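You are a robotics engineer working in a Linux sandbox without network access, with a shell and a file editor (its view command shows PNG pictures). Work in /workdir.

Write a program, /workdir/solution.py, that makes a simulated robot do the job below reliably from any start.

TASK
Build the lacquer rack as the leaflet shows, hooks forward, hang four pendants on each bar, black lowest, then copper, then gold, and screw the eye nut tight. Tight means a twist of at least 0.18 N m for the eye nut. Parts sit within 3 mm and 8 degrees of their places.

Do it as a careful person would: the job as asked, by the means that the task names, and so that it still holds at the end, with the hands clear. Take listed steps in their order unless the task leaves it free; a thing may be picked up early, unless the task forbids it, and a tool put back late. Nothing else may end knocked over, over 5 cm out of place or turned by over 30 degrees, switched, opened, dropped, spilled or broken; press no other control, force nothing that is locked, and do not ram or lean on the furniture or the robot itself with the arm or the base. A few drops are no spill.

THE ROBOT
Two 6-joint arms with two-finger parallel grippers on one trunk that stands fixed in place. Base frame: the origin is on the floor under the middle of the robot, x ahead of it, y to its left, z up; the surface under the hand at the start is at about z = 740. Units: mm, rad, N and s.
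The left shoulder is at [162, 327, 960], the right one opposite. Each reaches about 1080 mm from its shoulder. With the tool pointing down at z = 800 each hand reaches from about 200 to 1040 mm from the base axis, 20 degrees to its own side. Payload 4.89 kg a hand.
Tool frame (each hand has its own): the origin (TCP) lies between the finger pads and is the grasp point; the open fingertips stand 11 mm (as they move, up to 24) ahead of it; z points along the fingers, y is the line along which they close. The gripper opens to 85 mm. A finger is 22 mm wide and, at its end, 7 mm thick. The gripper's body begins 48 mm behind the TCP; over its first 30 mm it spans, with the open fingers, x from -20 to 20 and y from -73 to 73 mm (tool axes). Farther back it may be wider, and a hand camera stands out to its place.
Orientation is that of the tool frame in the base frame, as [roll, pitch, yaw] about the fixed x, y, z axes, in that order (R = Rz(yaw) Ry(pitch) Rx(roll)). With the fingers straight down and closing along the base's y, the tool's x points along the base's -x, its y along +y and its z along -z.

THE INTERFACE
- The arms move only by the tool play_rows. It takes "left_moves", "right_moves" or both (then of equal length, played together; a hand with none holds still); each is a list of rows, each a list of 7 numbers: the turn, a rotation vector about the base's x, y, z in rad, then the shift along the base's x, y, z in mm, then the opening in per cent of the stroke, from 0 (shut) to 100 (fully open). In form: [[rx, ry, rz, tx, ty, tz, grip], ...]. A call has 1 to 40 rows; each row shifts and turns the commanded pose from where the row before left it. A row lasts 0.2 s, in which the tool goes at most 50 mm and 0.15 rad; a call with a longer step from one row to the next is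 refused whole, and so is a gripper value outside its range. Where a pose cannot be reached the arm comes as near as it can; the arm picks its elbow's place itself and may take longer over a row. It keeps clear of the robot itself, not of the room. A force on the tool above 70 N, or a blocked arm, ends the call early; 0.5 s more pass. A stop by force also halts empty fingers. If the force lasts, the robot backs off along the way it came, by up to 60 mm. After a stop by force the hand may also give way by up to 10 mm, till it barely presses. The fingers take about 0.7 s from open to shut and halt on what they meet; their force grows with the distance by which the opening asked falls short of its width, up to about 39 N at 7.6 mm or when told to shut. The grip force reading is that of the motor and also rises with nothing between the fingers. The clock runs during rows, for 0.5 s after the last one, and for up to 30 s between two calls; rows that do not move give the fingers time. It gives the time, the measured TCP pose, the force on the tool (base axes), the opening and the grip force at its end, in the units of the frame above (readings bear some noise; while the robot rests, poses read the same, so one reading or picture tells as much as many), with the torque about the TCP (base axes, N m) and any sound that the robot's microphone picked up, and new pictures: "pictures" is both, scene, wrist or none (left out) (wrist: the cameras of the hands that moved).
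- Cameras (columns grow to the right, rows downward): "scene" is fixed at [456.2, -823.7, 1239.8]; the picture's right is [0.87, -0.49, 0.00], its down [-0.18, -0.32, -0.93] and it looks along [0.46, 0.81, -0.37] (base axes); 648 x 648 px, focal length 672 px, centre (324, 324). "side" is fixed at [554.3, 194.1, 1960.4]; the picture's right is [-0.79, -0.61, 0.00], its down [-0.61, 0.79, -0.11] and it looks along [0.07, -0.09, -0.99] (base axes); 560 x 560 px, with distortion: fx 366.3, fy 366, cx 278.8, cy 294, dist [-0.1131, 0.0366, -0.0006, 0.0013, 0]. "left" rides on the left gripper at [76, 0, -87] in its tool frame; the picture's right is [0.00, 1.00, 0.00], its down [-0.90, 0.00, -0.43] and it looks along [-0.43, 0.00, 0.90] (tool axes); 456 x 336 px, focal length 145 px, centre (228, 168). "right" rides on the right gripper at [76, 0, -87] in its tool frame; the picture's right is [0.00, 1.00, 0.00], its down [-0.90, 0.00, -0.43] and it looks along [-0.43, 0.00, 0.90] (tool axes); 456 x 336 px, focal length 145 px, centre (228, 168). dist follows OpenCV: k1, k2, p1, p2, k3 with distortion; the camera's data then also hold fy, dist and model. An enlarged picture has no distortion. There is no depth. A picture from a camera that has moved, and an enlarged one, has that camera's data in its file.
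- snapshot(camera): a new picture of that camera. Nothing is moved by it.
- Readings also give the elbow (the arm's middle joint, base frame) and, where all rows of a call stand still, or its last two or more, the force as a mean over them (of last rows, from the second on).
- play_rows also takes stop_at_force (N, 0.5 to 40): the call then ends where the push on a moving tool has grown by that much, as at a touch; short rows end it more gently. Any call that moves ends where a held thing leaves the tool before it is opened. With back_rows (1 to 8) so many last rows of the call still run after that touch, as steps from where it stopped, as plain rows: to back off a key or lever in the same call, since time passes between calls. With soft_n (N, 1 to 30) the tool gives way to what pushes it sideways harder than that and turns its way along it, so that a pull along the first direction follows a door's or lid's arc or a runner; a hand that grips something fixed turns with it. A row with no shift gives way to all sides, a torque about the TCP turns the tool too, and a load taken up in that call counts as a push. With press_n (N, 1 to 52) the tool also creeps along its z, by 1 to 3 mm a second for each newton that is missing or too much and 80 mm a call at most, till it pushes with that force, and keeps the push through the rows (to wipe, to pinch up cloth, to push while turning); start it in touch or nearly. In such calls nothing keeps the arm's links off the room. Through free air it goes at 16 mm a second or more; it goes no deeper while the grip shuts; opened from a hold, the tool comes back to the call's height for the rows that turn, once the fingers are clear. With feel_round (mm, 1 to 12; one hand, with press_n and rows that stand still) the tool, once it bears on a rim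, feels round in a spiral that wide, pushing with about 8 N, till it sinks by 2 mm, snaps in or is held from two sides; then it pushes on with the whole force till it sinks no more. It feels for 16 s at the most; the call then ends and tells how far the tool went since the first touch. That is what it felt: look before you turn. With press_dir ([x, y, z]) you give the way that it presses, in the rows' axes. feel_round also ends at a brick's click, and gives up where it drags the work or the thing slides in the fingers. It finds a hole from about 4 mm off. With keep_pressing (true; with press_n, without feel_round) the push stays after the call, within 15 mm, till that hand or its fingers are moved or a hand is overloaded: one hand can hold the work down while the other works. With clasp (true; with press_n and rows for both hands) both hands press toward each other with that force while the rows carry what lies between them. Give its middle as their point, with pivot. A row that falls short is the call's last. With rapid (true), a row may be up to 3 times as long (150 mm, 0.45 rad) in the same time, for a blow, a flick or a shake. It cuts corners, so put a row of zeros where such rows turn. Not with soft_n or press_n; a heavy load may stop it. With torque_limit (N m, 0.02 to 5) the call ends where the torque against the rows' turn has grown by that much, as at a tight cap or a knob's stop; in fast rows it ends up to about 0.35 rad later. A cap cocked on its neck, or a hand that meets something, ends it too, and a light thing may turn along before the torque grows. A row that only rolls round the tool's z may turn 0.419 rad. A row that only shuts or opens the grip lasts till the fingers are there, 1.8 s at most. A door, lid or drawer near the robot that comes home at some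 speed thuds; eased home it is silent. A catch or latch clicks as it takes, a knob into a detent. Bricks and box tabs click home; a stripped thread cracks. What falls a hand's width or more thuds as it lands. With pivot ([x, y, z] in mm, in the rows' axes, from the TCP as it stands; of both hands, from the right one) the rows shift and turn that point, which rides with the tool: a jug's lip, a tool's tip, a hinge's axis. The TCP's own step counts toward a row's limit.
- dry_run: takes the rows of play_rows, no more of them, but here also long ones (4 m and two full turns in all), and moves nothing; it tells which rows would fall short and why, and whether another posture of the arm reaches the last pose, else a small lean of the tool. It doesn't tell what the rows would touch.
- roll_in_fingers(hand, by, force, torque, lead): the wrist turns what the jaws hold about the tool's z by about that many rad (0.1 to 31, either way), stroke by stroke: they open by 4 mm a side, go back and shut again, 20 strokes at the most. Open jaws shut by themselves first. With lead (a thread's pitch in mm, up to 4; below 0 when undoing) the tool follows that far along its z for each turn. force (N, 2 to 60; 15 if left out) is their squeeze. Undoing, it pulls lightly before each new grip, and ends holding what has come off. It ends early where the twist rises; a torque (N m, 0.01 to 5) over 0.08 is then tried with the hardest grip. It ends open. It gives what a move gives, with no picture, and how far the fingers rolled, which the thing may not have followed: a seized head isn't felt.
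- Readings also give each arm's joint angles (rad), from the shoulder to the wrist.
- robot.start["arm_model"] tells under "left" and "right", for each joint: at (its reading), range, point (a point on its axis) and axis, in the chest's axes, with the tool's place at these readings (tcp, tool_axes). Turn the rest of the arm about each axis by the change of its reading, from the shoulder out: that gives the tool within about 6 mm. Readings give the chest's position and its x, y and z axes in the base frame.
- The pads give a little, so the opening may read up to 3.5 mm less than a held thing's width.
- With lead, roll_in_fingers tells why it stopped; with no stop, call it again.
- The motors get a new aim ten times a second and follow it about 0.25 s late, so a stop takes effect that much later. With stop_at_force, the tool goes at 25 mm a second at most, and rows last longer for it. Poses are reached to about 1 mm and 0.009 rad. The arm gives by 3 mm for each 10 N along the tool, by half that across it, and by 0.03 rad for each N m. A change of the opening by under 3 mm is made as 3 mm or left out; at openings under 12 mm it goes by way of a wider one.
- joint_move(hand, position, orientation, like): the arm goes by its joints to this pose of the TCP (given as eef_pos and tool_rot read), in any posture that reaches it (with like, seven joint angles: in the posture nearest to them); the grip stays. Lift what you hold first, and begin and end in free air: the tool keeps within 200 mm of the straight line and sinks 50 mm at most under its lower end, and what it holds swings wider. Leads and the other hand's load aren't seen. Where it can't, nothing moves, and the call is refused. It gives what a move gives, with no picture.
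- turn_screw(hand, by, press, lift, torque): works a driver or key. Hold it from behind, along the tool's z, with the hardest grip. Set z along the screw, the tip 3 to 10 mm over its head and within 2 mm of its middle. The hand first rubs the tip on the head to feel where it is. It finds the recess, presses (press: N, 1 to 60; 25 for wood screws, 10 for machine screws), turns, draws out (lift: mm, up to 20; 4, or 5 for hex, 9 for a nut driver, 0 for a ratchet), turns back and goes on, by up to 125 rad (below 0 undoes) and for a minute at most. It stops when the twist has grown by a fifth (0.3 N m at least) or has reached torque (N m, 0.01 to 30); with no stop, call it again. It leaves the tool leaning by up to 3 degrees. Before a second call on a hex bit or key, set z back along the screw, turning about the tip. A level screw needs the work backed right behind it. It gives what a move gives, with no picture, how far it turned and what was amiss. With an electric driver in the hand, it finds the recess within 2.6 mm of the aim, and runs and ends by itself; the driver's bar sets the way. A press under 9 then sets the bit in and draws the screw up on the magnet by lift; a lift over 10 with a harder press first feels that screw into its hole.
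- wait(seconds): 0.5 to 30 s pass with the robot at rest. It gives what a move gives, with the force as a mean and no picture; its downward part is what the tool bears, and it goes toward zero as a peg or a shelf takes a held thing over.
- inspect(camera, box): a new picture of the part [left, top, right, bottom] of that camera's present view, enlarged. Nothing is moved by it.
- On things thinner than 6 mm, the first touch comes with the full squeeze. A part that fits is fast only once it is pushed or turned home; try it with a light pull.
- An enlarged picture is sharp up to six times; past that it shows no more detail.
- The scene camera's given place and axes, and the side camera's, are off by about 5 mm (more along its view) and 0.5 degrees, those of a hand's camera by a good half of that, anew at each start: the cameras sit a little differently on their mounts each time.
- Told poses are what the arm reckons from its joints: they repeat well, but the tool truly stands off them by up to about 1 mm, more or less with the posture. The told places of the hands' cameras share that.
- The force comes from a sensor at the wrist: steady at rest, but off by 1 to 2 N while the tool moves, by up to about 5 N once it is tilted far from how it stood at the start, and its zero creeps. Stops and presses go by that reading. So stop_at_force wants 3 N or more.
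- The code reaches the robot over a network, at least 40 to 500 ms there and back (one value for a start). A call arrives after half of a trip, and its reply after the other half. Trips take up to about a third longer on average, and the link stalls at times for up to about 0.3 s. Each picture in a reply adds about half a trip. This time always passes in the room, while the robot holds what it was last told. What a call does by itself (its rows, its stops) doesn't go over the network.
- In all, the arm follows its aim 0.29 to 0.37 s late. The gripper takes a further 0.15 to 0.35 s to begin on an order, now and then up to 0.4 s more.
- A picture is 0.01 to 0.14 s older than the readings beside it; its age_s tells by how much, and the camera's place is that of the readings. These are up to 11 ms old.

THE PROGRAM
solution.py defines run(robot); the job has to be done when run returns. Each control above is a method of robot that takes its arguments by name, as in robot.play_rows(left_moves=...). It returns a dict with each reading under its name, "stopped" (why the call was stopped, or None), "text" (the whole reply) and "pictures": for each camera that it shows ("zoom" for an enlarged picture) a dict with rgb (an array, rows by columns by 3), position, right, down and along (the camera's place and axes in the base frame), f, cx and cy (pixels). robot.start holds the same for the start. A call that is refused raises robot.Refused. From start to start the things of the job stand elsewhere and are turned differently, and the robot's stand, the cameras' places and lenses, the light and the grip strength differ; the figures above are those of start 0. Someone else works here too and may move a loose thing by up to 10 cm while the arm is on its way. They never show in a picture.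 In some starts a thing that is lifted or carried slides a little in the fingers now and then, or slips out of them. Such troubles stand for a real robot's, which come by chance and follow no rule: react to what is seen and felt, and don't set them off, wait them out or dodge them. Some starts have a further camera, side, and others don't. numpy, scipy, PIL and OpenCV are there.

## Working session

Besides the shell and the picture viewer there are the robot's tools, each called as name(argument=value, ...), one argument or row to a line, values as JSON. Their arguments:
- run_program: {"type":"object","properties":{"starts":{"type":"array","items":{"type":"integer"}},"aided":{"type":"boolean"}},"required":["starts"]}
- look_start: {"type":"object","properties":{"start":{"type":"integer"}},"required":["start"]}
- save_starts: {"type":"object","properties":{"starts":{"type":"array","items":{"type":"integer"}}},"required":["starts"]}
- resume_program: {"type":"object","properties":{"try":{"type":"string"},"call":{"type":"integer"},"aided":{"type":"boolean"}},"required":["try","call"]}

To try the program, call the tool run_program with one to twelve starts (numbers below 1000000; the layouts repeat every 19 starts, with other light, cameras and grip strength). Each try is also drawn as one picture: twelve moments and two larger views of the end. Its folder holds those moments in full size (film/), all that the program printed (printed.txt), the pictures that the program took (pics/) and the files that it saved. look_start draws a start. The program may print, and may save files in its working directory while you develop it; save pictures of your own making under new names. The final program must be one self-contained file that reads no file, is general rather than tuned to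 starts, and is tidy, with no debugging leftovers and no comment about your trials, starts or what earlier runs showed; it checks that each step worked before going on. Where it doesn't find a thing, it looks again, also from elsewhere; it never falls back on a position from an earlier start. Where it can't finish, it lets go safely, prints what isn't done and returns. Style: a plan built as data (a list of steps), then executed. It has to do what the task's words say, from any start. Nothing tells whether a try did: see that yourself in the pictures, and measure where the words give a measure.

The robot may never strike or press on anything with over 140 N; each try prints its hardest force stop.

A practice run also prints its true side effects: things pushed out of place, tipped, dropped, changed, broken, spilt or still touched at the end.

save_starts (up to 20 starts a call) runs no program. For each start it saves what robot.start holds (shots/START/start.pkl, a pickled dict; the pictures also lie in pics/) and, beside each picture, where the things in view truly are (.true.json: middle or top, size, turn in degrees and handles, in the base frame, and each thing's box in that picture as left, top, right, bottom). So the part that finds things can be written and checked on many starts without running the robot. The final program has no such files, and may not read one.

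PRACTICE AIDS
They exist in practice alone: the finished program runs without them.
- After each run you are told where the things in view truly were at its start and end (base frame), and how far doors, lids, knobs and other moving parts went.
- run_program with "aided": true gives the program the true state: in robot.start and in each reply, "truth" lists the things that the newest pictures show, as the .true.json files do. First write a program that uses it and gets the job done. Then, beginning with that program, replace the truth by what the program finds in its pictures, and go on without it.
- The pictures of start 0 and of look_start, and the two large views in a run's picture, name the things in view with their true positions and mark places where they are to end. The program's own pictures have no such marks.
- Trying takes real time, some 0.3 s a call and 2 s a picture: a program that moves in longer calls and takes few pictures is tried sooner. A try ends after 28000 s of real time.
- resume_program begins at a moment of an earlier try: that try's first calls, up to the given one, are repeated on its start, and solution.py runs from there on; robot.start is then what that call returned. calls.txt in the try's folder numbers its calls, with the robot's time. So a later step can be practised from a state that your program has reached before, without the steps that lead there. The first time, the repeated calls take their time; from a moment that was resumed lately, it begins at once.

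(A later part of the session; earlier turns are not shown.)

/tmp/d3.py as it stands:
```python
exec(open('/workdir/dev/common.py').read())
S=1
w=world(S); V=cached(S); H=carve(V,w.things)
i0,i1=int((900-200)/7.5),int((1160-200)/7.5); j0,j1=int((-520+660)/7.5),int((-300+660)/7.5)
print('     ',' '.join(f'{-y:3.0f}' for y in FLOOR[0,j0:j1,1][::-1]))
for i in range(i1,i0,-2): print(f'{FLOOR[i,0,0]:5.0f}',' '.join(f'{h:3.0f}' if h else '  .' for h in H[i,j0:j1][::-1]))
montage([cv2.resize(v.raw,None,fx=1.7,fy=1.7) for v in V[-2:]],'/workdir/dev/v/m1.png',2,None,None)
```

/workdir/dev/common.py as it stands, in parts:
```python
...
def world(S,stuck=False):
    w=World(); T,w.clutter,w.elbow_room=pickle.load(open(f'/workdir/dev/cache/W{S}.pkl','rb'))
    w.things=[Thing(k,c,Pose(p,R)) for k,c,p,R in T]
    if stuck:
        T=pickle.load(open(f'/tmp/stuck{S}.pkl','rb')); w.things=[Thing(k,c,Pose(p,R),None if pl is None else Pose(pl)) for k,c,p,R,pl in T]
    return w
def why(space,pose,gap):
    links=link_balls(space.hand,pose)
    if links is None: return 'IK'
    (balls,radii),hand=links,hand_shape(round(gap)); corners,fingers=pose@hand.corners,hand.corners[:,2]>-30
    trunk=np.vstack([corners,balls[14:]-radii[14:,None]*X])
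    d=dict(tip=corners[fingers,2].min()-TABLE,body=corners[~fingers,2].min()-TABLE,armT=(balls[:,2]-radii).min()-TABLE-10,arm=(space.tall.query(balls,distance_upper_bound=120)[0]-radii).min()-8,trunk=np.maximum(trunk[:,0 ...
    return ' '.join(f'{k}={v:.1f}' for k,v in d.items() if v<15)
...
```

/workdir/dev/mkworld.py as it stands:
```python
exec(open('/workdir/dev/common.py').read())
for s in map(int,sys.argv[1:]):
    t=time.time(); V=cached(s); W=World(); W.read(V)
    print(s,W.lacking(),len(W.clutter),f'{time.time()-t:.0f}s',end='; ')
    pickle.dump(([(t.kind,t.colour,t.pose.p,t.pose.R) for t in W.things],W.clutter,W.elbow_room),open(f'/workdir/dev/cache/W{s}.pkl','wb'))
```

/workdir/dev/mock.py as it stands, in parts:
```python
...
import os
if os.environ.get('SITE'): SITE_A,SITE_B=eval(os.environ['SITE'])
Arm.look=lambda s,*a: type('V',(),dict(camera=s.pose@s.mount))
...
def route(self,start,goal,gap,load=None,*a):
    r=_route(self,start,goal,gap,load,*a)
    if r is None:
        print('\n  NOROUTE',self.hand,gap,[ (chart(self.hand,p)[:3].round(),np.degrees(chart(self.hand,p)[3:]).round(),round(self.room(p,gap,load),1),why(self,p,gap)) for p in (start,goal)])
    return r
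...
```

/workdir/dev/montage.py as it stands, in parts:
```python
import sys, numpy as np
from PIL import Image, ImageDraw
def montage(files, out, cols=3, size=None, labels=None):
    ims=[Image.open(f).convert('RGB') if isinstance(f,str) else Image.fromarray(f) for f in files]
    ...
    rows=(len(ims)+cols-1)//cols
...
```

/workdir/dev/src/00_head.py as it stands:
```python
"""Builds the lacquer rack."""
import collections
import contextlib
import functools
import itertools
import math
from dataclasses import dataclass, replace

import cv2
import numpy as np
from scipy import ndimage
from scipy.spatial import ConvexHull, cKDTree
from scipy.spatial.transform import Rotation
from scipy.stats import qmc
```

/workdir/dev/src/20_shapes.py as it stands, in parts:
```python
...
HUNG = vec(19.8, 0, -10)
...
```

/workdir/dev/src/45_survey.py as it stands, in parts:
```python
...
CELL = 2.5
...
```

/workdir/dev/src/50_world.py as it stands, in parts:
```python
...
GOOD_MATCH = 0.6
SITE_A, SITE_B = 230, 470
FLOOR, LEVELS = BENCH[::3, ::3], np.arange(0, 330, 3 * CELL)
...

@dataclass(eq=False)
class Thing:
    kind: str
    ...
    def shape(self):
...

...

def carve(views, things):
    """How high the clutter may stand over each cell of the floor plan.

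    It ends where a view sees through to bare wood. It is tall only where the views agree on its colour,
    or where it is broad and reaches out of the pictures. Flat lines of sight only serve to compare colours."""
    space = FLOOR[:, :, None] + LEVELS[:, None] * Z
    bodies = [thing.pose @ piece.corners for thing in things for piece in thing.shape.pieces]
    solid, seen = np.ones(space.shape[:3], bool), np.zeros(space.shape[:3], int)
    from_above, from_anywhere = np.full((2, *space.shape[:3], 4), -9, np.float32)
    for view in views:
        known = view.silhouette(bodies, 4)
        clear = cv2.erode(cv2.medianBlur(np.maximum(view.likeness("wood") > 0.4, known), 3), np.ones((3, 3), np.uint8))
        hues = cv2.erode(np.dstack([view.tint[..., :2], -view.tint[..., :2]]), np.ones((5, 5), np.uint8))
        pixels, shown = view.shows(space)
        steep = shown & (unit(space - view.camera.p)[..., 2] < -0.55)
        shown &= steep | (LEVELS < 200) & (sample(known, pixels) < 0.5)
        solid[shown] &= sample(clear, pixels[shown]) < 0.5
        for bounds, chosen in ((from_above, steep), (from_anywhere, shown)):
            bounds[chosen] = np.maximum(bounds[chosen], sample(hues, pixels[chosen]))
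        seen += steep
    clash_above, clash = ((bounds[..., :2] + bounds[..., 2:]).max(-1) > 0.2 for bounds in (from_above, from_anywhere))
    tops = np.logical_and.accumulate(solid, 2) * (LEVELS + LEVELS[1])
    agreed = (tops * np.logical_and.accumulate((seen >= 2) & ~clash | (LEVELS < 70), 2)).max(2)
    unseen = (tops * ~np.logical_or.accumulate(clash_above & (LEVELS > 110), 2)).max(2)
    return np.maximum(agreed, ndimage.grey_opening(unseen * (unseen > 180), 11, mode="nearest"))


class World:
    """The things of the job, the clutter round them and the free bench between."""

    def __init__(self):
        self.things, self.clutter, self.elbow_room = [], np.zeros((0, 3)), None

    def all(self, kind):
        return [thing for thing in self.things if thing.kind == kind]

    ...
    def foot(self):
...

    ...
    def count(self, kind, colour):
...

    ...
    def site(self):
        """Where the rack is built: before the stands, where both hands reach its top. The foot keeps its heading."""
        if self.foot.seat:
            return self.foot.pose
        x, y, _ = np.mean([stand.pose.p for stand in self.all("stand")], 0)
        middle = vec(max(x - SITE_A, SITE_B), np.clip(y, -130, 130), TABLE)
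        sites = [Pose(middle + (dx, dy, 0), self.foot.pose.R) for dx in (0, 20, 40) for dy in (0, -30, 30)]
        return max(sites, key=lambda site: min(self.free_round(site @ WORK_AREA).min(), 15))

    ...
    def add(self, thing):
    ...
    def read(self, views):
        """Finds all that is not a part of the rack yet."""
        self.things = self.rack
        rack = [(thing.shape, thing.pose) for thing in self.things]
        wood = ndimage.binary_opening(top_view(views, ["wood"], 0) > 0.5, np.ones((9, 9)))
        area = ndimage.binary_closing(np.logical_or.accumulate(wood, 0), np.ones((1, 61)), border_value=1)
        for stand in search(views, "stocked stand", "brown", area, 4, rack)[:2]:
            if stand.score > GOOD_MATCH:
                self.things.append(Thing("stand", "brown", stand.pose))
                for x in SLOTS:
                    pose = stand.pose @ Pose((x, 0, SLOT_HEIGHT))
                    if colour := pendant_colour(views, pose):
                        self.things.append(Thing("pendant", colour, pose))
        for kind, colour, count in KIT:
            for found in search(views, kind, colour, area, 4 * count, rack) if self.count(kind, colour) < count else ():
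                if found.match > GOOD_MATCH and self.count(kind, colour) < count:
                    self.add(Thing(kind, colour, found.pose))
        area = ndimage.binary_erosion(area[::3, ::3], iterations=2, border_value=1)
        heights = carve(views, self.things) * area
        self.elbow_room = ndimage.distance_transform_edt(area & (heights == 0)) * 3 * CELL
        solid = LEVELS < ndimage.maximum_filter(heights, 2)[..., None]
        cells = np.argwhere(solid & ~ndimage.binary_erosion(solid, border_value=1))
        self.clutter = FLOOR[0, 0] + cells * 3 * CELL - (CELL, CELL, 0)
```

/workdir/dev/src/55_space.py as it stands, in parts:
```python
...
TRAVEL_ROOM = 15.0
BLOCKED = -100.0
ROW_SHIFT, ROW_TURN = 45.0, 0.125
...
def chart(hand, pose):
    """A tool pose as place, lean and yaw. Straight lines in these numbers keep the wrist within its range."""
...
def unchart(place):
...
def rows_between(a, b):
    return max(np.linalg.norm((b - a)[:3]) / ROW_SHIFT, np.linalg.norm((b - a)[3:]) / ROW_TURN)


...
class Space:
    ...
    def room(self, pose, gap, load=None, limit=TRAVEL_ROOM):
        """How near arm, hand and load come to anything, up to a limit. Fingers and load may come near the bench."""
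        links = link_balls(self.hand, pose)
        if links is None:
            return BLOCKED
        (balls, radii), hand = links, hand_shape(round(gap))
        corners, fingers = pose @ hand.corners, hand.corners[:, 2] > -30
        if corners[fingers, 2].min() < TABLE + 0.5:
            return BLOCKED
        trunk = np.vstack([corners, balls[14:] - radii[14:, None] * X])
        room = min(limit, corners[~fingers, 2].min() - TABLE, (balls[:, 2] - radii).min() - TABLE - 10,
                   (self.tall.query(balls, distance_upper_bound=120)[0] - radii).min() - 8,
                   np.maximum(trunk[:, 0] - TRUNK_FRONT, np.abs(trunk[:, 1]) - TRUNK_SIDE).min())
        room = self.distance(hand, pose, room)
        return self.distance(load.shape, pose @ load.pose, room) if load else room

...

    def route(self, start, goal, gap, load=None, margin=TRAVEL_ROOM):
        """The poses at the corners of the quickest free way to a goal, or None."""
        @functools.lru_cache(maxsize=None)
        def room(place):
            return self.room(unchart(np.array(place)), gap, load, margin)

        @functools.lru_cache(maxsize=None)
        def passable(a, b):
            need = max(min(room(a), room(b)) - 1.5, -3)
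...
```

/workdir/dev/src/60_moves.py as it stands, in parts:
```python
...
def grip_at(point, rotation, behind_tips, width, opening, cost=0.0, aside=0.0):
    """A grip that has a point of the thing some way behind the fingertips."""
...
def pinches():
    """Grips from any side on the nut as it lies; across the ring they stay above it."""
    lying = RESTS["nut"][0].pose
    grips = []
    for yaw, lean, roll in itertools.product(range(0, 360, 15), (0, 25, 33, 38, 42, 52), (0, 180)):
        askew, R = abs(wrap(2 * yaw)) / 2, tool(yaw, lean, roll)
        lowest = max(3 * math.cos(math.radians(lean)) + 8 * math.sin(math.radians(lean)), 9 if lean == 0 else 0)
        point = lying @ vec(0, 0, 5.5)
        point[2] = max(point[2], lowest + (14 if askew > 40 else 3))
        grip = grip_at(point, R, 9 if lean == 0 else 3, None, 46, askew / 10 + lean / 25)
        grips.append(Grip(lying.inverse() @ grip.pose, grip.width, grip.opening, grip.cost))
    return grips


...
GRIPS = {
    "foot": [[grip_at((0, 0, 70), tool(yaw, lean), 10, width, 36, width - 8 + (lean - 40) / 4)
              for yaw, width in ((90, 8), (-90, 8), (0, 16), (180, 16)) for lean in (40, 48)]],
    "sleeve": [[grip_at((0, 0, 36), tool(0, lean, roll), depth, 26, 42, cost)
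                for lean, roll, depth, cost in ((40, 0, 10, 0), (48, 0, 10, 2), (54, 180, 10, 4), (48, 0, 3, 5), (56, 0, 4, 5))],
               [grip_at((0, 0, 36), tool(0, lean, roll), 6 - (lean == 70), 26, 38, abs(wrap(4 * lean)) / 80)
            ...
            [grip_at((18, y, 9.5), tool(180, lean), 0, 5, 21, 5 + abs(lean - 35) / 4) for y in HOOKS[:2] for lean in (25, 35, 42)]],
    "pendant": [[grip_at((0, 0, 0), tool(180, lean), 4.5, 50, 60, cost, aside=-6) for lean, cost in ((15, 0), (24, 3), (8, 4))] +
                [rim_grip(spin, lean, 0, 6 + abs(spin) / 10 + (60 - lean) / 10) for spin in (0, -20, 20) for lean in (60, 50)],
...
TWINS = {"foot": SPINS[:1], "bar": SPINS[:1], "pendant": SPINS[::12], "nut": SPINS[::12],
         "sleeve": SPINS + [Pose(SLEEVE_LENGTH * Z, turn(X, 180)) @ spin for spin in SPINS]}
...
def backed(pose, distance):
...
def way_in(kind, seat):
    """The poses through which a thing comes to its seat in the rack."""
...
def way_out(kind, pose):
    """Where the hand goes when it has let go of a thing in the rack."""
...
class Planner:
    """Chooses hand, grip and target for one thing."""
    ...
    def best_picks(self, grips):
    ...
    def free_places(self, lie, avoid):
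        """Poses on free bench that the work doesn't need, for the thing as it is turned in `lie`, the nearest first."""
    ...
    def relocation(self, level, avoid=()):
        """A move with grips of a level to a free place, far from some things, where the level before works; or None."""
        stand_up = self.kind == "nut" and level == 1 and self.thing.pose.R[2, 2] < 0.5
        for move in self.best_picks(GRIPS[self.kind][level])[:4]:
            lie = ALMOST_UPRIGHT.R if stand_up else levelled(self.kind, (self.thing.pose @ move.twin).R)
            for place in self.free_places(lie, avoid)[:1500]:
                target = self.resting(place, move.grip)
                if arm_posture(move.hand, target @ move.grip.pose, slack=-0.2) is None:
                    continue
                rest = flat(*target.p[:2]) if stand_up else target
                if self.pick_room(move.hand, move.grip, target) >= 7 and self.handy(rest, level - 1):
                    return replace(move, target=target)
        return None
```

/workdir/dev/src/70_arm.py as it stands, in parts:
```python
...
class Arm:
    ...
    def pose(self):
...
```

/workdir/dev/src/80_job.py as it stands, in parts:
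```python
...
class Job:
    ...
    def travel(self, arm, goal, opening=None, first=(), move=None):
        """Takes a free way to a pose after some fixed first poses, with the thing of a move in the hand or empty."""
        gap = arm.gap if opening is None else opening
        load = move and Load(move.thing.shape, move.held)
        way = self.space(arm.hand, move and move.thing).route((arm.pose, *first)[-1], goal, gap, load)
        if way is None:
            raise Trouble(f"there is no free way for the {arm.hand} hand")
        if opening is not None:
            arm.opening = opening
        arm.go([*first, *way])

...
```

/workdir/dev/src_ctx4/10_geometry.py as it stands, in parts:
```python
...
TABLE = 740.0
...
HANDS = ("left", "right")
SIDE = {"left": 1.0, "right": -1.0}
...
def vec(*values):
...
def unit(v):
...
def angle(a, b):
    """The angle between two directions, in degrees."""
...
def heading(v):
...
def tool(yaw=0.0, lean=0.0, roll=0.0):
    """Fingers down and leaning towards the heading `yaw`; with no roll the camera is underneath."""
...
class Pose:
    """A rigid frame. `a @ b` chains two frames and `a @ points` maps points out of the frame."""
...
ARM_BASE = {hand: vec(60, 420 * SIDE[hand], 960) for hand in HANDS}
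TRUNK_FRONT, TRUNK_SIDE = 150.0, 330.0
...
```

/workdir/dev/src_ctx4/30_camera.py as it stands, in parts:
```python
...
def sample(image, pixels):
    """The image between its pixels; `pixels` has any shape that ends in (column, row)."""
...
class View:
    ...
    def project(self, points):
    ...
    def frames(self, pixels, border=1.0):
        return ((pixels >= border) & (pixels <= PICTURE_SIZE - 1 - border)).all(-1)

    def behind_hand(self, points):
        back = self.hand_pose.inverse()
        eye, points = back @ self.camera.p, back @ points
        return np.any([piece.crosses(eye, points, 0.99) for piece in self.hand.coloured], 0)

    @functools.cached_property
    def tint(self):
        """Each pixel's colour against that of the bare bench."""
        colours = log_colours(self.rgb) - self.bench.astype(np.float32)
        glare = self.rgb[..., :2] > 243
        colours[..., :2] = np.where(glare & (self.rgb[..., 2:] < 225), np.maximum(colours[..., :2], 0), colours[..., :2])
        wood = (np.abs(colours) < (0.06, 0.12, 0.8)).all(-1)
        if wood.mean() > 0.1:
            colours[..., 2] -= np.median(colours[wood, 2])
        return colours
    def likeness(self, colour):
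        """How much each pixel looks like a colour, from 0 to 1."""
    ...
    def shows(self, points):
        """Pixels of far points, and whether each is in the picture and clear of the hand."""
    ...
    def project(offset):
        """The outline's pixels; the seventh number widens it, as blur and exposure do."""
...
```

View /workdir/dev/v/m1.png

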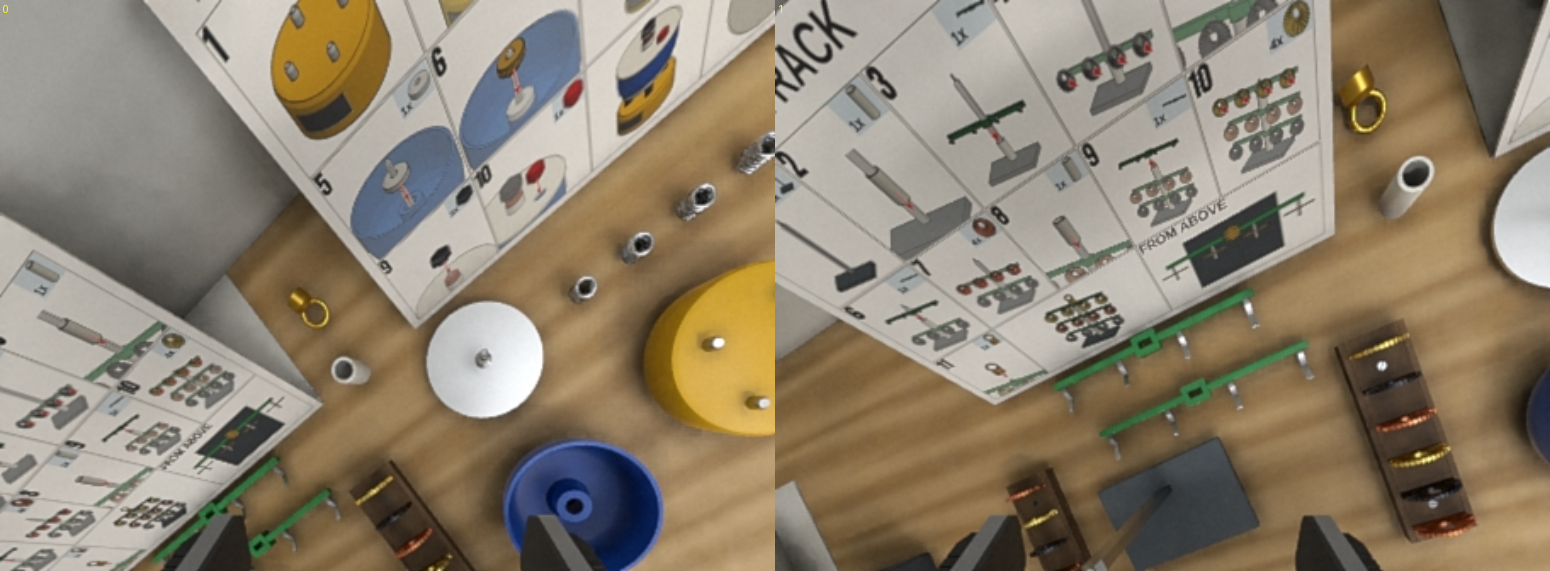

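```bash
cd /workdir; export OMP_NUM_THREADS=1 OPENBLAS_NUM_THREADS=1; python3 - <<'EOF'
w='/workdir/dev/src/50_world.py'
s=open(w).read(); a=s.index('def carve'); b=s.index('class World')
s=s[:a]+'''def carve(views, things):
    """How high the clutter may stand over each cell of the floor plan.

    It ends where a view sees through to bare wood or to a known thing. It is tall only where the views agree
    on its colour, or where it is broad and reaches out of the pictures."""
    space = FLOOR[:, :, None] + LEVELS[:, None] * Z
    skins = np.vstack([thing.pose @ thing.shape.skin for thing in things] + [np.zeros((0, 3))])
    solid, seen = np.ones(space.shape[:3], bool), np.zeros(space.shape[:3], int)
    from_above, from_anywhere = np.full((2, *space.shape[:3], 4), -9, np.float32)
    for view in views:
        known = view.depths(skins)
        clear = cv2.medianBlur(((view.likeness("wood") > 0.4) | (known > 0)).astype(np.float32), 3)
        clear = cv2.erode(clear, np.ones((3, 3), np.uint8))
        hues = cv2.erode(np.dstack([view.tint[..., :2], -view.tint[..., :2]]), np.ones((5, 5), np.uint8))
        (pixels, shown), rays = view.shows(space), space - view.camera.p
        depth, steep = np.linalg.norm(rays, axis=-1), unit(rays)[..., 2] < -0.55
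        hidden = sample(cv2.dilate(known, np.ones((3, 3), np.uint8)), np.rint(pixels))
        shown &= (steep | (LEVELS < 200)) & ((hidden == 0) | (depth < hidden + 25))
        solid[shown] &= sample(clear, pixels[shown]) < 0.5
        for bounds, chosen in ((from_above, shown & steep), (from_anywhere, shown)):
            bounds[chosen] = np.maximum(bounds[chosen], sample(hues, pixels[chosen]))
        seen += shown & steep
    clash_above, clash = ((bounds[..., :2] + bounds[..., 2:]).max(-1) > 0.2 for bounds in (from_above, from_anywhere))
    tops = np.logical_and.accumulate(solid, 2) * (LEVELS + LEVELS[1])
    agreed = (tops * np.logical_and.accumulate((seen >= 2) & ~clash | (LEVELS < 70), 2)).max(2)
    unseen = (tops * ~np.logical_or.accumulate(clash_above & (LEVELS > 110), 2)).max(2)
    return np.maximum(agreed, ndimage.grey_opening(unseen * (unseen > 115), 11, mode="nearest"))


'''+s[b:]
open(w,'w').write(s)
def sub(path, a, b):
    s=open(path).read(); assert s.count(a)>=1,(path,a); open(path,'w').write(s.replace(a,b,1))
sub('/workdir/dev/src/30_camera.py','''    @functools.cached_property
    def hand_mask''','''    def depths(self, points):
        """For each pixel, the distance of the farthest of some points near it, or zero."""
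        pixels, picture = self.project(points), np.zeros(self.rgb.shape[:2], np.float32)
        inside = self.frames(pixels)
        np.maximum.at(picture, tuple(np.rint(pixels[inside]).astype(int).T[::-1]), np.linalg.norm(points[inside] - self.camera.p, axis=1))
        return cv2.dilate(picture, np.ones((9, 9), np.uint8))

    @functools.cached_property
    def hand_mask''')
EOF
python3 dev/mkworld.py 0 14 & python3 dev/mkworld.py 1 7; wait; echo; python3 /tmp/d3.py; cat > /tmp/pv0.py <<'EOF'
exec(open('/workdir/dev/common.py').read())
def hm(w):
    H=np.zeros((134,176)); i=((w.clutter[:,:2]-(200,-660))/7.5).round().astype(int); np.maximum.at(H,(i[:,0],i[:,1]),w.clutter[:,2]-735)
    H[(w.elbow_room==0)&(H==0)]=330
    im=cv2.applyColorMap((H/250*255).clip(0,255).astype('u1'),cv2.COLORMAP_TURBO)[...,::-1]; im[H==0]=235
    im=np.ascontiguousarray(cv2.resize(im,None,fx=3,fy=3,interpolation=0)[::-1,::-1]); px=lambda P:np.c_[(660-P[:,1])*.4,(1205-P[:,0])*.4].round().astype(np.int32)
    for t in w.things:
        for pc in t.shape.pieces: cv2.fillConvexPoly(im,cv2.convexHull(px(t.pose@pc.corners)),(90,90,90))
    return im[:340]
L=list(map(int,sys.argv[1:])); montage([hm(world(S)) for S in L],'/workdir/dev/v/m1.png',min(3,(len(L)+1)//2),None,list(map(str,L)))
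EOF
python3 /tmp/pv0.py 0 1 14 7
```

```text
0 [] 13469 10s; 14 [] 12853 9s; 1 [] 14272 10s; 7 [] 16987 10s; 
      308 315 322 330 338 345 352 360 368 375 382 390 398 405 412 420 428 435 442 450 458 465 472 480 488 495 502 510 518 525
 1160 330 330 330 330   .   .   .   .   .   .   .   .   .   .   .   .   .   .   .   .  75  75  75  75  75  75 330 330 330 330
 1145 105 105  98  90   .   .   .   .   .   .   .   .   .   .   .   .   .   .   .   .  75  75  75  75  75  75 330 330 330 330
 1130 128 120 112  82   .   .   .   .   .   .   .   .   .   .   .   .   .   .   .   .   . 150 150 150 150 150 330 330 330 330
 1115 142 135 105 128   .   .   .   .   .   .   .   .   .   .   .   .   .   .   .   .   . 150 150 150 150 150 330 330 330 330
 1100 158 150  38  30   .   .   .   .   .   .   .   .   .   .   .   .   .   .   .   .   . 188 188 188 188 188 330 330 330 330
 1085  45  22  15  15   .   .   .   .   .   .   .   .   .   .   .   .   .   .   .   .   . 188 188 188 188 188 330 330 330 330
 1070  22  22  15  15   .   .   .   .   .   .   .   .   .   .   .   .   .   .   .   .   . 188 188 188 188 188 188 188 188 188
 1055  22  22  15  15   .   .   .   .   .   .   .   .   .   .   .   .   .   .   .   .   . 188 188 188 188 188 188 188 188 188
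 1040  22  22  22  15   .   .   .   .   .   .   .   .   .   .   .   .   .   .   .   .   . 188 188 188 188 188 188 188 188 188
 1025  30  22  22  15   .   .   .   .   .   .   .   .   .   .   .   .   .   .   .   .   . 180 188 188 188 188 188 188 188 188
 1010  30  30  30  30   .   .   .   .   .   .   .   .   .   .   .   .   .   .   .   .   . 165 188 188 188 188 188 188 188 188
  995   .   .   .   .   .   .   .   .   .   .   .   .   .   .   .   .   .   .   .   .   .   .   .   .  75  75  75  75  75  75
  980   .   .   .   .   .   .   .   .   .   .   .   .   .   .   .   .   .   .   .   .   .   .   .   .  52  60  75  52  45  30
  965   .   .   .   .   .   .   .   .   .   .   .   .   .   .   .   .   .   .   .   .   .   .  75  75  75  75  75  75  75  30
  950   .   .   .   .   .   .   .   .   .   .   .   .   .   .   .   .   .   .   .  38  45  75  75  75  75  52  52  45  30  30
  935   .   .   .   .   .   .   .   .   .   .   .   .   .   .   .   .   .   .   .  52  68  68  82  82  45  68  82  82  68  45
  920   .   .   .   .   .   .   .   .   .   .   .   .   .   .   .   .   .   .   .  75  82  98  82  82  98  98  98  60  60  38
  905   .   .   .   .   .   .   .   .   .   .   .   .   .   .   .   .   .   .   .   .   . 112 112  52  52  45  45  38  38  38
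```

View /workdir/dev/v/m1.png

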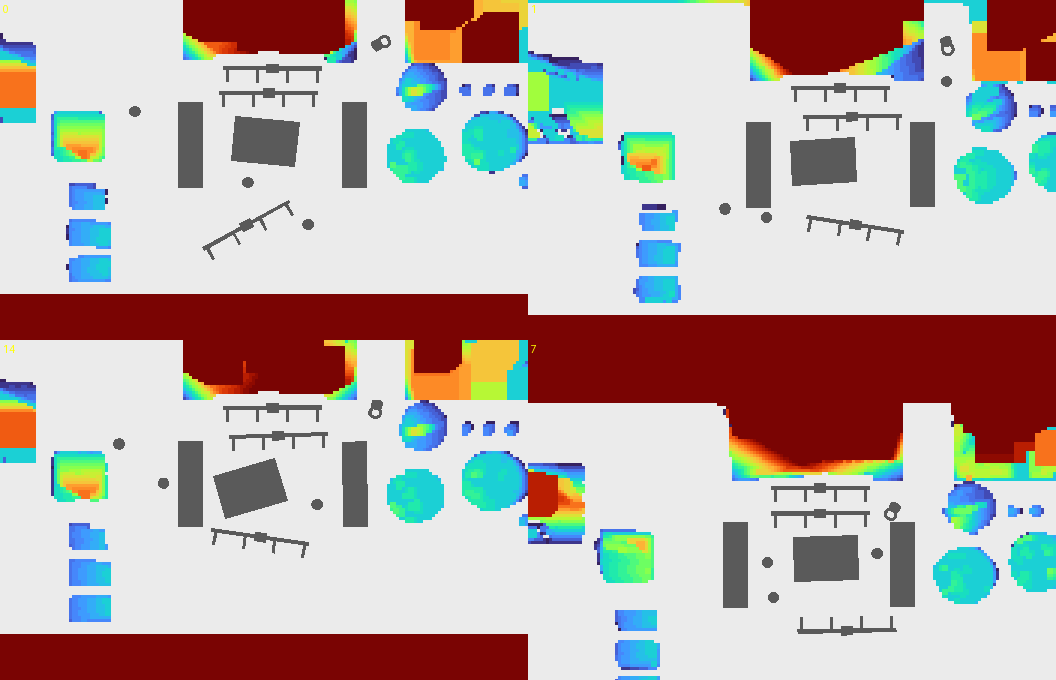

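```bash
cd /workdir; export OMP_NUM_THREADS=1 OPENBLAS_NUM_THREADS=1; python3 - <<'EOF'
def sub(path, a, b):
    s=open(path).read(); assert s.count(a)>=1,(path,a); open(path,'w').write(s.replace(a,b,1))
w='/workdir/dev/src/50_world.py'
sub(w,'''    tops = np.logical_and.accumulate(solid, 2) * (LEVELS + LEVELS[1])
    agreed = (tops * np.logical_and.accumulate((seen >= 2) & ~clash | (LEVELS < 70), 2)).max(2)
''','''    tops = solid[..., :1] * solid * (LEVELS + LEVELS[1])
    agreed = (tops * np.logical_and.accumulate(solid & ((seen >= 2) & ~clash | (LEVELS < 70)), 2)).max(2)
''')
m='/workdir/dev/src/60_moves.py'
sub(m,"None, 46, askew / 10","None, 38 if askew < 20 else 46, askew / 10")
EOF
python3 dev/mkworld.py 0 14 & python3 dev/mkworld.py 1 7; wait; echo; python3 /tmp/pv0.py 0 1 14 7
```

```text
0 [] 13116 10s; 14 [] 13350 10s; 1 [] 16363 10s; 7 [] 17145 11s; 
```

View /workdir/dev/v/m1.png

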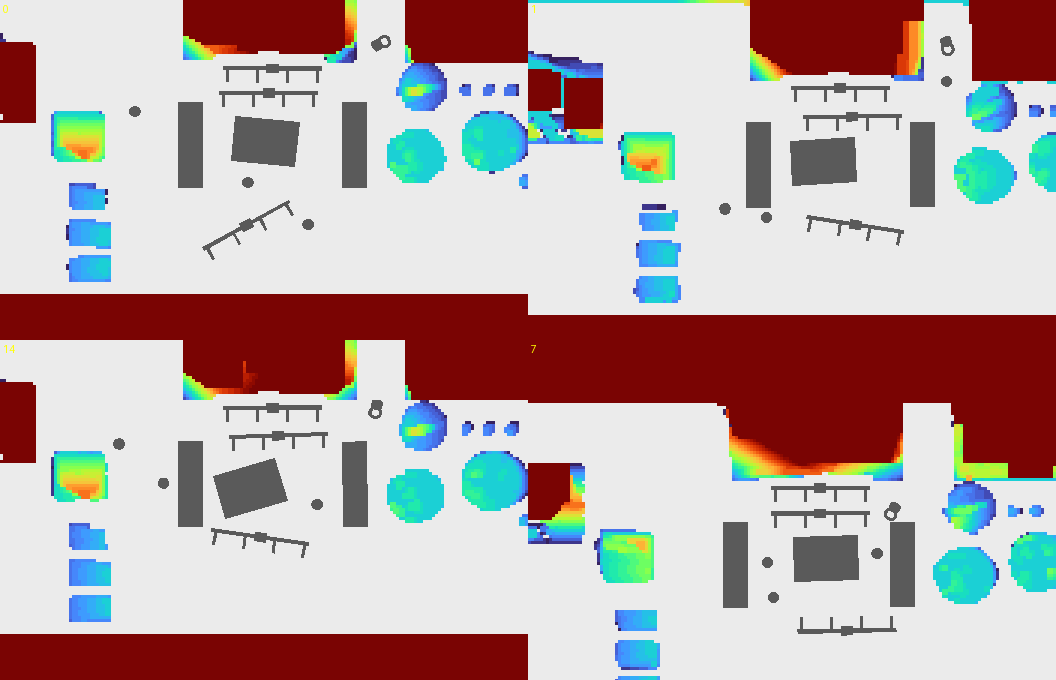

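```bash
cd /workdir; export OMP_NUM_THREADS=1 OPENBLAS_NUM_THREADS=1; python3 - <<'EOF'
def sub(path, a, b):
    s=open(path).read(); assert s.count(a)>=1,(path,a); open(path,'w').write(s.replace(a,b,1))
sp='/workdir/dev/src/55_space.py'
s=open(sp).read(); a=s.index('    def route(')
s=s[:a]+'''    def route(self, start, goal, gap, load, margin):
        """The poses at the corners of the quickest way to a goal that keeps a margin, or None."""
        @functools.lru_cache(maxsize=None)
        def room(place):
            return self.room(unchart(np.array(place)), gap, load, margin)

        def passable(a, b):
            need = max(min(room(a), room(b)) - 1.5, -3)
            count = int(3 * rows_between(np.array(a), np.array(b))) + 1
            order = sorted(range(1, count), key=lambda i: -(i & -i))
            return all(room(tuple(np.add(a, np.subtract(b, a) * i / count))) >= need for i in order)

        def exits(place):
            back, inwards = -unchart(place).R[:, 2], unit((ARM_BASE[self.hand] - place[:3]) * (1, 1, 0))
            rises = [0, 35, 80, 140] + [rise for rise in vec(1030, 1090) - place[2] if rise > 160 or 0 < rise < 70]
            shifts = [rise * Z for rise in rises] + [70 * back, 160 * back, 100 * inwards + 50 * Z, 200 * inwards + 120 * Z]
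            return [place + np.r_[shift, 0, 0, 0] for shift in shifts]

        a, b = chart(self.hand, start), chart(self.hand, goal)
        ways_out, ways_in = exits(a), exits(b)
        stops = [np.r_[u[:3] + rise * Z, v[3:]] for u, v in ((a, b), (b, a)) for rise in (35, 90)]
        stops += [np.r_[x, SIDE[self.hand] * y, z, turned_to] for x in (380, 560, 740) for y in (-100, 120, 330)
                  for z in (930, 1080) for turned_to in (a[3:], b[3:], (a + b)[3:] / 2)]
        places = np.array([b, *ways_in, *ways_out, *stops])
        first_out, to_go = 1 + len(ways_in), rows_between(places, b)
        queue = [(rows_between(a, places[i]) + to_go[i], i, [tuple(a)]) for i in range(first_out, first_out + len(ways_out))]
        heapq.heapify(queue)
        reached = set()
        while queue:
            cost, i, way = heapq.heappop(queue)
            place = tuple(places[i])
            if i in reached or i and room(place) < margin or not passable(way[-1], place):
                continue
            way = way + [place] * (place != way[-1])
            if i == 0:
                return [unchart(np.array(place)) for place in way[1:]] or [goal]
            reached.add(i)
            costs = cost - to_go[i] + rows_between(places[i], places) + 1.5 + to_go
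            for j in set(range(i >= first_out, len(places))) - reached:
                heapq.heappush(queue, (costs[j], j, way))
        return None
'''
open(sp,'w').write(s)
sub(sp,'''    return max(np.linalg.norm((b - a)[:3]) / ROW_SHIFT, np.linalg.norm((b - a)[3:]) / ROW_TURN)''','''    return np.maximum(np.linalg.norm((b - a)[..., :3], axis=-1) / ROW_SHIFT, np.linalg.norm((b - a)[..., 3:], axis=-1) / ROW_TURN)''')
sub(sp,'''        if corners[fingers, 2].min() < TABLE + 0.5:
            return BLOCKED
        trunk = np.vstack([corners, balls[14:] - radii[14:, None] * X])
''','''        x, y, _ = np.vstack([corners, balls[14:] - radii[14:, None] * X]).T
        if corners[fingers, 2].min() < TABLE + 0.5 or ((x < TRUNK_FRONT) & (np.abs(y) < TRUNK_SIDE)).any():
            return BLOCKED
''')
sub(sp,''' - radii).min() - 8,
                   np.maximum(trunk[:, 0] - TRUNK_FRONT, np.abs(trunk[:, 1]) - TRUNK_SIDE).min())''',''' - radii).min() - 8)''')
sub('/workdir/dev/src/00_head.py','import itertools','import heapq\nimport itertools')
sub('/workdir/dev/src/80_job.py','''        way = self.space(arm.hand, move and move.thing).route((arm.pose, *first)[-1], goal, gap, load)
''','''        space, start = self.space(arm.hand, move and move.thing), (arm.pose, *first)[-1]
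        way = space.route(start, goal, gap, load, TRAVEL_ROOM) or space.route(start, goal, gap, load, TRAVEL_ROOM / 3)
''')
w='/workdir/dev/src/50_world.py'
sub(w,'vec(max(x - SITE_A, SITE_B), np.clip','vec(max(x - SITE_A, SITE_B) - SITE_C * self.foot.pose.R[0, 0], np.clip')
sub(w,'SITE_A, SITE_B = 230, 470','SITE_A, SITE_B, SITE_C = 255, 470, 30')
m='/workdir/dev/src/60_moves.py'
sub(m,'''[grip_at((0, 0, 0), tool(180, lean), 4.5, 50, 60, cost, aside=-6) for lean, cost in ((15, 0), (24, 3), (8, 4))] +''',
'''[grip_at((0, 0, 0), tool(180, lean, roll), 4.5, 50, 60, cost, aside=6 if roll else -6)
                 for lean, roll, cost in ((15, 0, 0), (24, 0, 3), (8, 0, 4), (17, 180, 5), (25, 180, 6))] +''')
sub('/workdir/dev/mock.py',"SITE_A,SITE_B=","SITE_A,SITE_B,SITE_C=")
sub('/workdir/dev/mock.py',"    if r is None:\n","    if r is None and a[0]>10: print(' (tight route)',end='')\n    elif r is None:\n")
EOF
bash dev/mockall.sh
```

```text
0: foot yaw 174 site [619. -20.]The rack is built.
   [234 calls, sim 955 s, cpu 20 s]
1: foot yaw -177 site [ 570. -120.]TROUBLE no grip on the nut is free rack 1
   [44 calls, sim 129 s, cpu 3 s]
2: foot yaw -151 site [ 496. -120.]The rack is built.
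   [211 calls, sim 911 s, cpu 22 s]
3: foot yaw -16 site [ 511. -120.]The rack is built.
   [202 calls, sim 948 s, cpu 25 s]
4: foot yaw 175 site [569.  30.]The rack is built.
   [210 calls, sim 902 s, cpu 25 s]
5: foot yaw -180 site [520.  30.]The rack is built.
   [204 calls, sim 884 s, cpu 24 s]
6: foot yaw -24 site [533.  80.]TROUBLE no grip on the copper pendant is free rack 12
   [130 calls, sim 470 s, cpu 15 s]
7: foot yaw -179 site [500. -66.]The rack is built.
   [214 calls, sim 905 s, cpu 27 s]
8: foot yaw -163 site [499. -19.]The rack is built.
   [212 calls, sim 904 s, cpu 25 s]
9: foot yaw 71 site [480. -70.]The rack is built.
   [208 calls, sim 908 s, cpu 19 s]
10: foot yaw -180 site [ 568. -120.]The rack is built.
   [197 calls, sim 872 s, cpu 20 s]
11: foot yaw -176 site [570. -21.]The rack is built.
   [202 calls, sim 875 s, cpu 17 s]
12: foot yaw -15 site [481.  31.]The rack is built.
   [197 calls, sim 926 s, cpu 22 s]
13: foot yaw -177 site [ 570. -120.]The rack is built.
   [222 calls, sim 927 s, cpu 24 s]
14: foot yaw -164 site [619. -21.]The rack is built.
   [211 calls, sim 903 s, cpu 19 s]
15: foot yaw 178 site [521. -70.]The rack is built.
   [208 calls, sim 889 s, cpu 23 s]
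16: foot yaw 175 site [500. -20.]The rack is built.
   [204 calls, sim 890 s, cpu 25 s]
17: foot yaw -176 site [569.  80.]The rack is built.
   [205 calls, sim 899 s, cpu 23 s]
18: foot yaw -174 site [520.  30.]TROUBLE no grip on the bar is free rack 0
   [9 calls, sim 28 s, cpu 2 s]
```

```bash
cd /workdir; export OMP_NUM_THREADS=1 OPENBLAS_NUM_THREADS=1; cat > /tmp/d1.py <<'EOF'
exec(open('/workdir/dev/common.py').read())
w=world(1,True); t=w.all('nut')[0]; P=Planner(w,t); print([(x.kind,x.pose.p[:2].round()) for x in w.loose if x.kind!='pendant'])
out=[]
for g in GRIPS['nut'][2]:
    at=t.pose@g.pose; sp=P.spaces['right']; r=min(sp.room(at,20),sp.room(at,g.opening),sp.room(backed(at,40),g.opening),sp.room(backed(at,75),g.opening))
    if r>-50: out.append((round(r,1),round(angle(at.R[:,2],-Z)),round(heading(at.R[:,2])),round(at.R[2,0],1),why(sp,at,g.opening),'|',why(sp,backed(at,75),g.opening)))
for o in sorted(out)[::-1][:6]: print('   ',*o)
w=world(6,True); seat=w.foot.pose@Pose(HUNG+(0,112.5,140)); print([(x.name,x.pose.p[:2].round()) for x in w.loose if x.colour!='gold'])
for t in [t for t in w.loose if t.colour=='copper']:
    P=Planner(w,t); print(t.pose.p.round(),[(m.hand,GRIPS['pendant'][0].index(m.grip),round(m.score)) for m in P.best_picks(GRIPS['pendant'][0])])
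    for hand in HANDS:
        for g in GRIPS['pendant'][0][:5:3]:
            poses=[p@g.pose for p in way_in('pendant',seat)]
            print('  seat',hand,[why(P.spaces[hand],p,50) for p in (poses[0],poses[-1])],why(P.spaces[hand],way_out('pendant',poses[-1]),60), '| pick',[why(P.spaces[hand],t.pose@tw@g.pose,50) for tw in TWINS['pendant']])
w=world(18,True); t=min(w.all('bar'),key=lambda t:t.pose.p[0]); P=Planner(w,t); M=P.best_picks(GRIPS['bar'][1]); print(t.pose.p,[(m.hand,round(m.score)) for m in M[:6]])
F=P.free_places(t.pose.R,()); print(len(F),[(f.p[:2].round(),round(heading(f.R[:,0]))) for f in F[:10]])
EOF
python3 /tmp/d1.py
```

```text
[('bar', array([ 590., -450.])), ('bar', array([860., 210.])), ('bar', array([ 890., -120.])), ('sleeve', array([ 950., -210.])), ('sleeve', array([684., 169.])), ('sleeve', array([663.,  66.])), ('nut', array([1110., -382.]))]
    -3.6 42 -18 0.7 tip=9.2 arm=-3.6 hand=-7.2 | hand=-0.5
    -3.6 42 -18 -0.7 tip=9.2 arm=-3.6 hand=-7.2 | hand=-0.5
    -6.6 33 12 0.5 tip=9.2 arm=2.3 hand=-0.1 | arm=12.8 hand=-6.6
    -6.6 33 12 -0.5 tip=9.2 arm=2.3 hand=-1.4 | arm=12.8 hand=-6.6
    -7.2 33 -3 -0.5 tip=9.2 hand=-1.5 | hand=-0.2
    -7.3 38 12 0.6 tip=8.7 arm=2.6 hand=-1.8 | hand=-7.3
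[('copper pendant', array([886., 285.])), ('bar', array([922.,  76.])), ('sleeve', array([1019., -184.]))]
[886. 285. 770.] [('left', 0, 2), ('left', 2, -1)]
  seat left ['IK', 'IK'] IK | pick ['IK', 'hand=1.9']
  seat left ['', 'hand=14.4']  | pick ['IK', 'IK']
  seat right ['', 'hand=13.9']  | pick ['IK', 'IK']
  seat right ['', 'hand=14.4']  | pick ['IK', 'IK']
[546.68  41.75 740.  ] [('left', 12), ('left', 12), ('left', 12), ('left', 12), ('left', 11), ('left', 11)]
238 [(array([ 500., -330.]), -165), (array([ 500., -300.]), -165), (array([ 470., -300.]), 15), (array([ 530., -360.]), -165), (array([ 500., -360.]), 165), (array([ 530., -360.]), 165), (array([ 500., -360.]), -165), (array([ 560., -360.]), -165), (array([ 500., -270.]), -165), (array([ 470., -330.]), 15)]
```

```bash
cd /workdir; export OMP_NUM_THREADS=1 OPENBLAS_NUM_THREADS=1; python3 - <<'EOF'
def sub(path, a, b):
    s=open(path).read(); assert s.count(a)>=1,(path,a); open(path,'w').write(s.replace(a,b,1))
w='/workdir/dev/src/50_world.py'
sub(w,'"""How high the clutter may stand over each cell of the floor plan.','"""Which cells of the space over the floor plan the clutter may fill.')
sub(w,'''    return np.maximum(agreed, ndimage.grey_opening(unseen * (unseen > 115), 11, mode="nearest"))''','''    broad = ndimage.grey_opening(unseen * (unseen > 115), 11, mode="nearest")
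    return solid & (LEVELS < np.maximum(agreed, broad)[..., None])''')
sub(w,'''        heights = carve(views, self.things) * area
        self.elbow_room = ndimage.distance_transform_edt(area & (heights == 0)) * 3 * CELL
        solid = LEVELS < ndimage.maximum_filter(heights, 2)[..., None]
''','''        solid = carve(views, self.things) & area[..., None]
        self.elbow_room = ndimage.distance_transform_edt(area & ~solid[..., 0]) * 3 * CELL
        solid = ndimage.maximum_filter(solid, (2, 2, 1))
''')
m='/workdir/dev/src/60_moves.py'
sub(m,"(17, 180, 5), (25, 180, 6))] +","(17, 180, 5), (6, 180, 6), (-8, 180, 7))] +")
sub(m,'''        for move in self.best_picks(GRIPS[self.kind][level])[:4]:
''','''        picks = self.best_picks(GRIPS[self.kind][level])
        for move in [move for move in picks if move in [other for other in picks if other.hand == move.hand][:3]]:
''')
sub(m,'''@dataclass
class Move''','''@dataclass(eq=False)
class Move''')
EOF
python3 dev/mkworld.py 0 14 & python3 dev/mkworld.py 1 7; wait; echo; sed -i '/^w=world(6/,$d' /tmp/d1.py; (python3 dev/mock.py 1 -a; python3 /tmp/d1.py) & python3 dev/mock.py 6 18; wait
```

```text
0 [] 13138 11s; 14 [] 13386 10s; 1 [] 16597 10s; 7 [] 17112 11s; 
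1: foot yaw -177 site [ 570. -120.]  bar (645,-157) r L1 w22 lean0>0 s12 -> (590,-450);  bar (915,-149) r L1 w22 lean20>90 s7 -> (890,-120);  bar (986,-119) r L1 w5 lean35>-0 s7 -> (860,210);  sleeve (1002,-386) r L1 w26 lean20>0 s10 -> (950,-210);TROUBLE no grip on the nut is free rack 1
   [44 calls, sim 129 s, cpu 4 s]
[('bar', array([ 590., -450.])), ('bar', array([860., 210.])), ('bar', array([ 890., -120.])), ('sleeve', array([ 950., -210.])), ('sleeve', array([684., 169.])), ('sleeve', array([663.,  66.])), ('nut', array([1110., -382.]))]
    -6.6 33 12 0.5 tip=9.2 arm=3.8 hand=-0.1 | arm=13.6 hand=-6.6
    -6.6 33 12 -0.5 tip=9.2 arm=3.8 hand=-1.4 | arm=13.6 hand=-6.6
    -7.2 33 -3 -0.5 tip=9.2 hand=-6.9 | hand=-0.2
    -7.3 38 12 0.6 tip=8.7 arm=3.4 hand=-1.8 | hand=-7.3
    -7.3 38 12 -0.6 tip=8.7 arm=3.4 hand=-1.8 | hand=-7.3
    -7.8 42 12 0.7 tip=8.3 arm=5.0 hand=-2.3 | hand=-7.8
6: foot yaw -24 site [533.  80.]The rack is built.
   [207 calls, sim 926 s, cpu 23 s]
18: foot yaw -174 site [520.  30.]The rack is built.
   [202 calls, sim 874 s, cpu 23 s]
```

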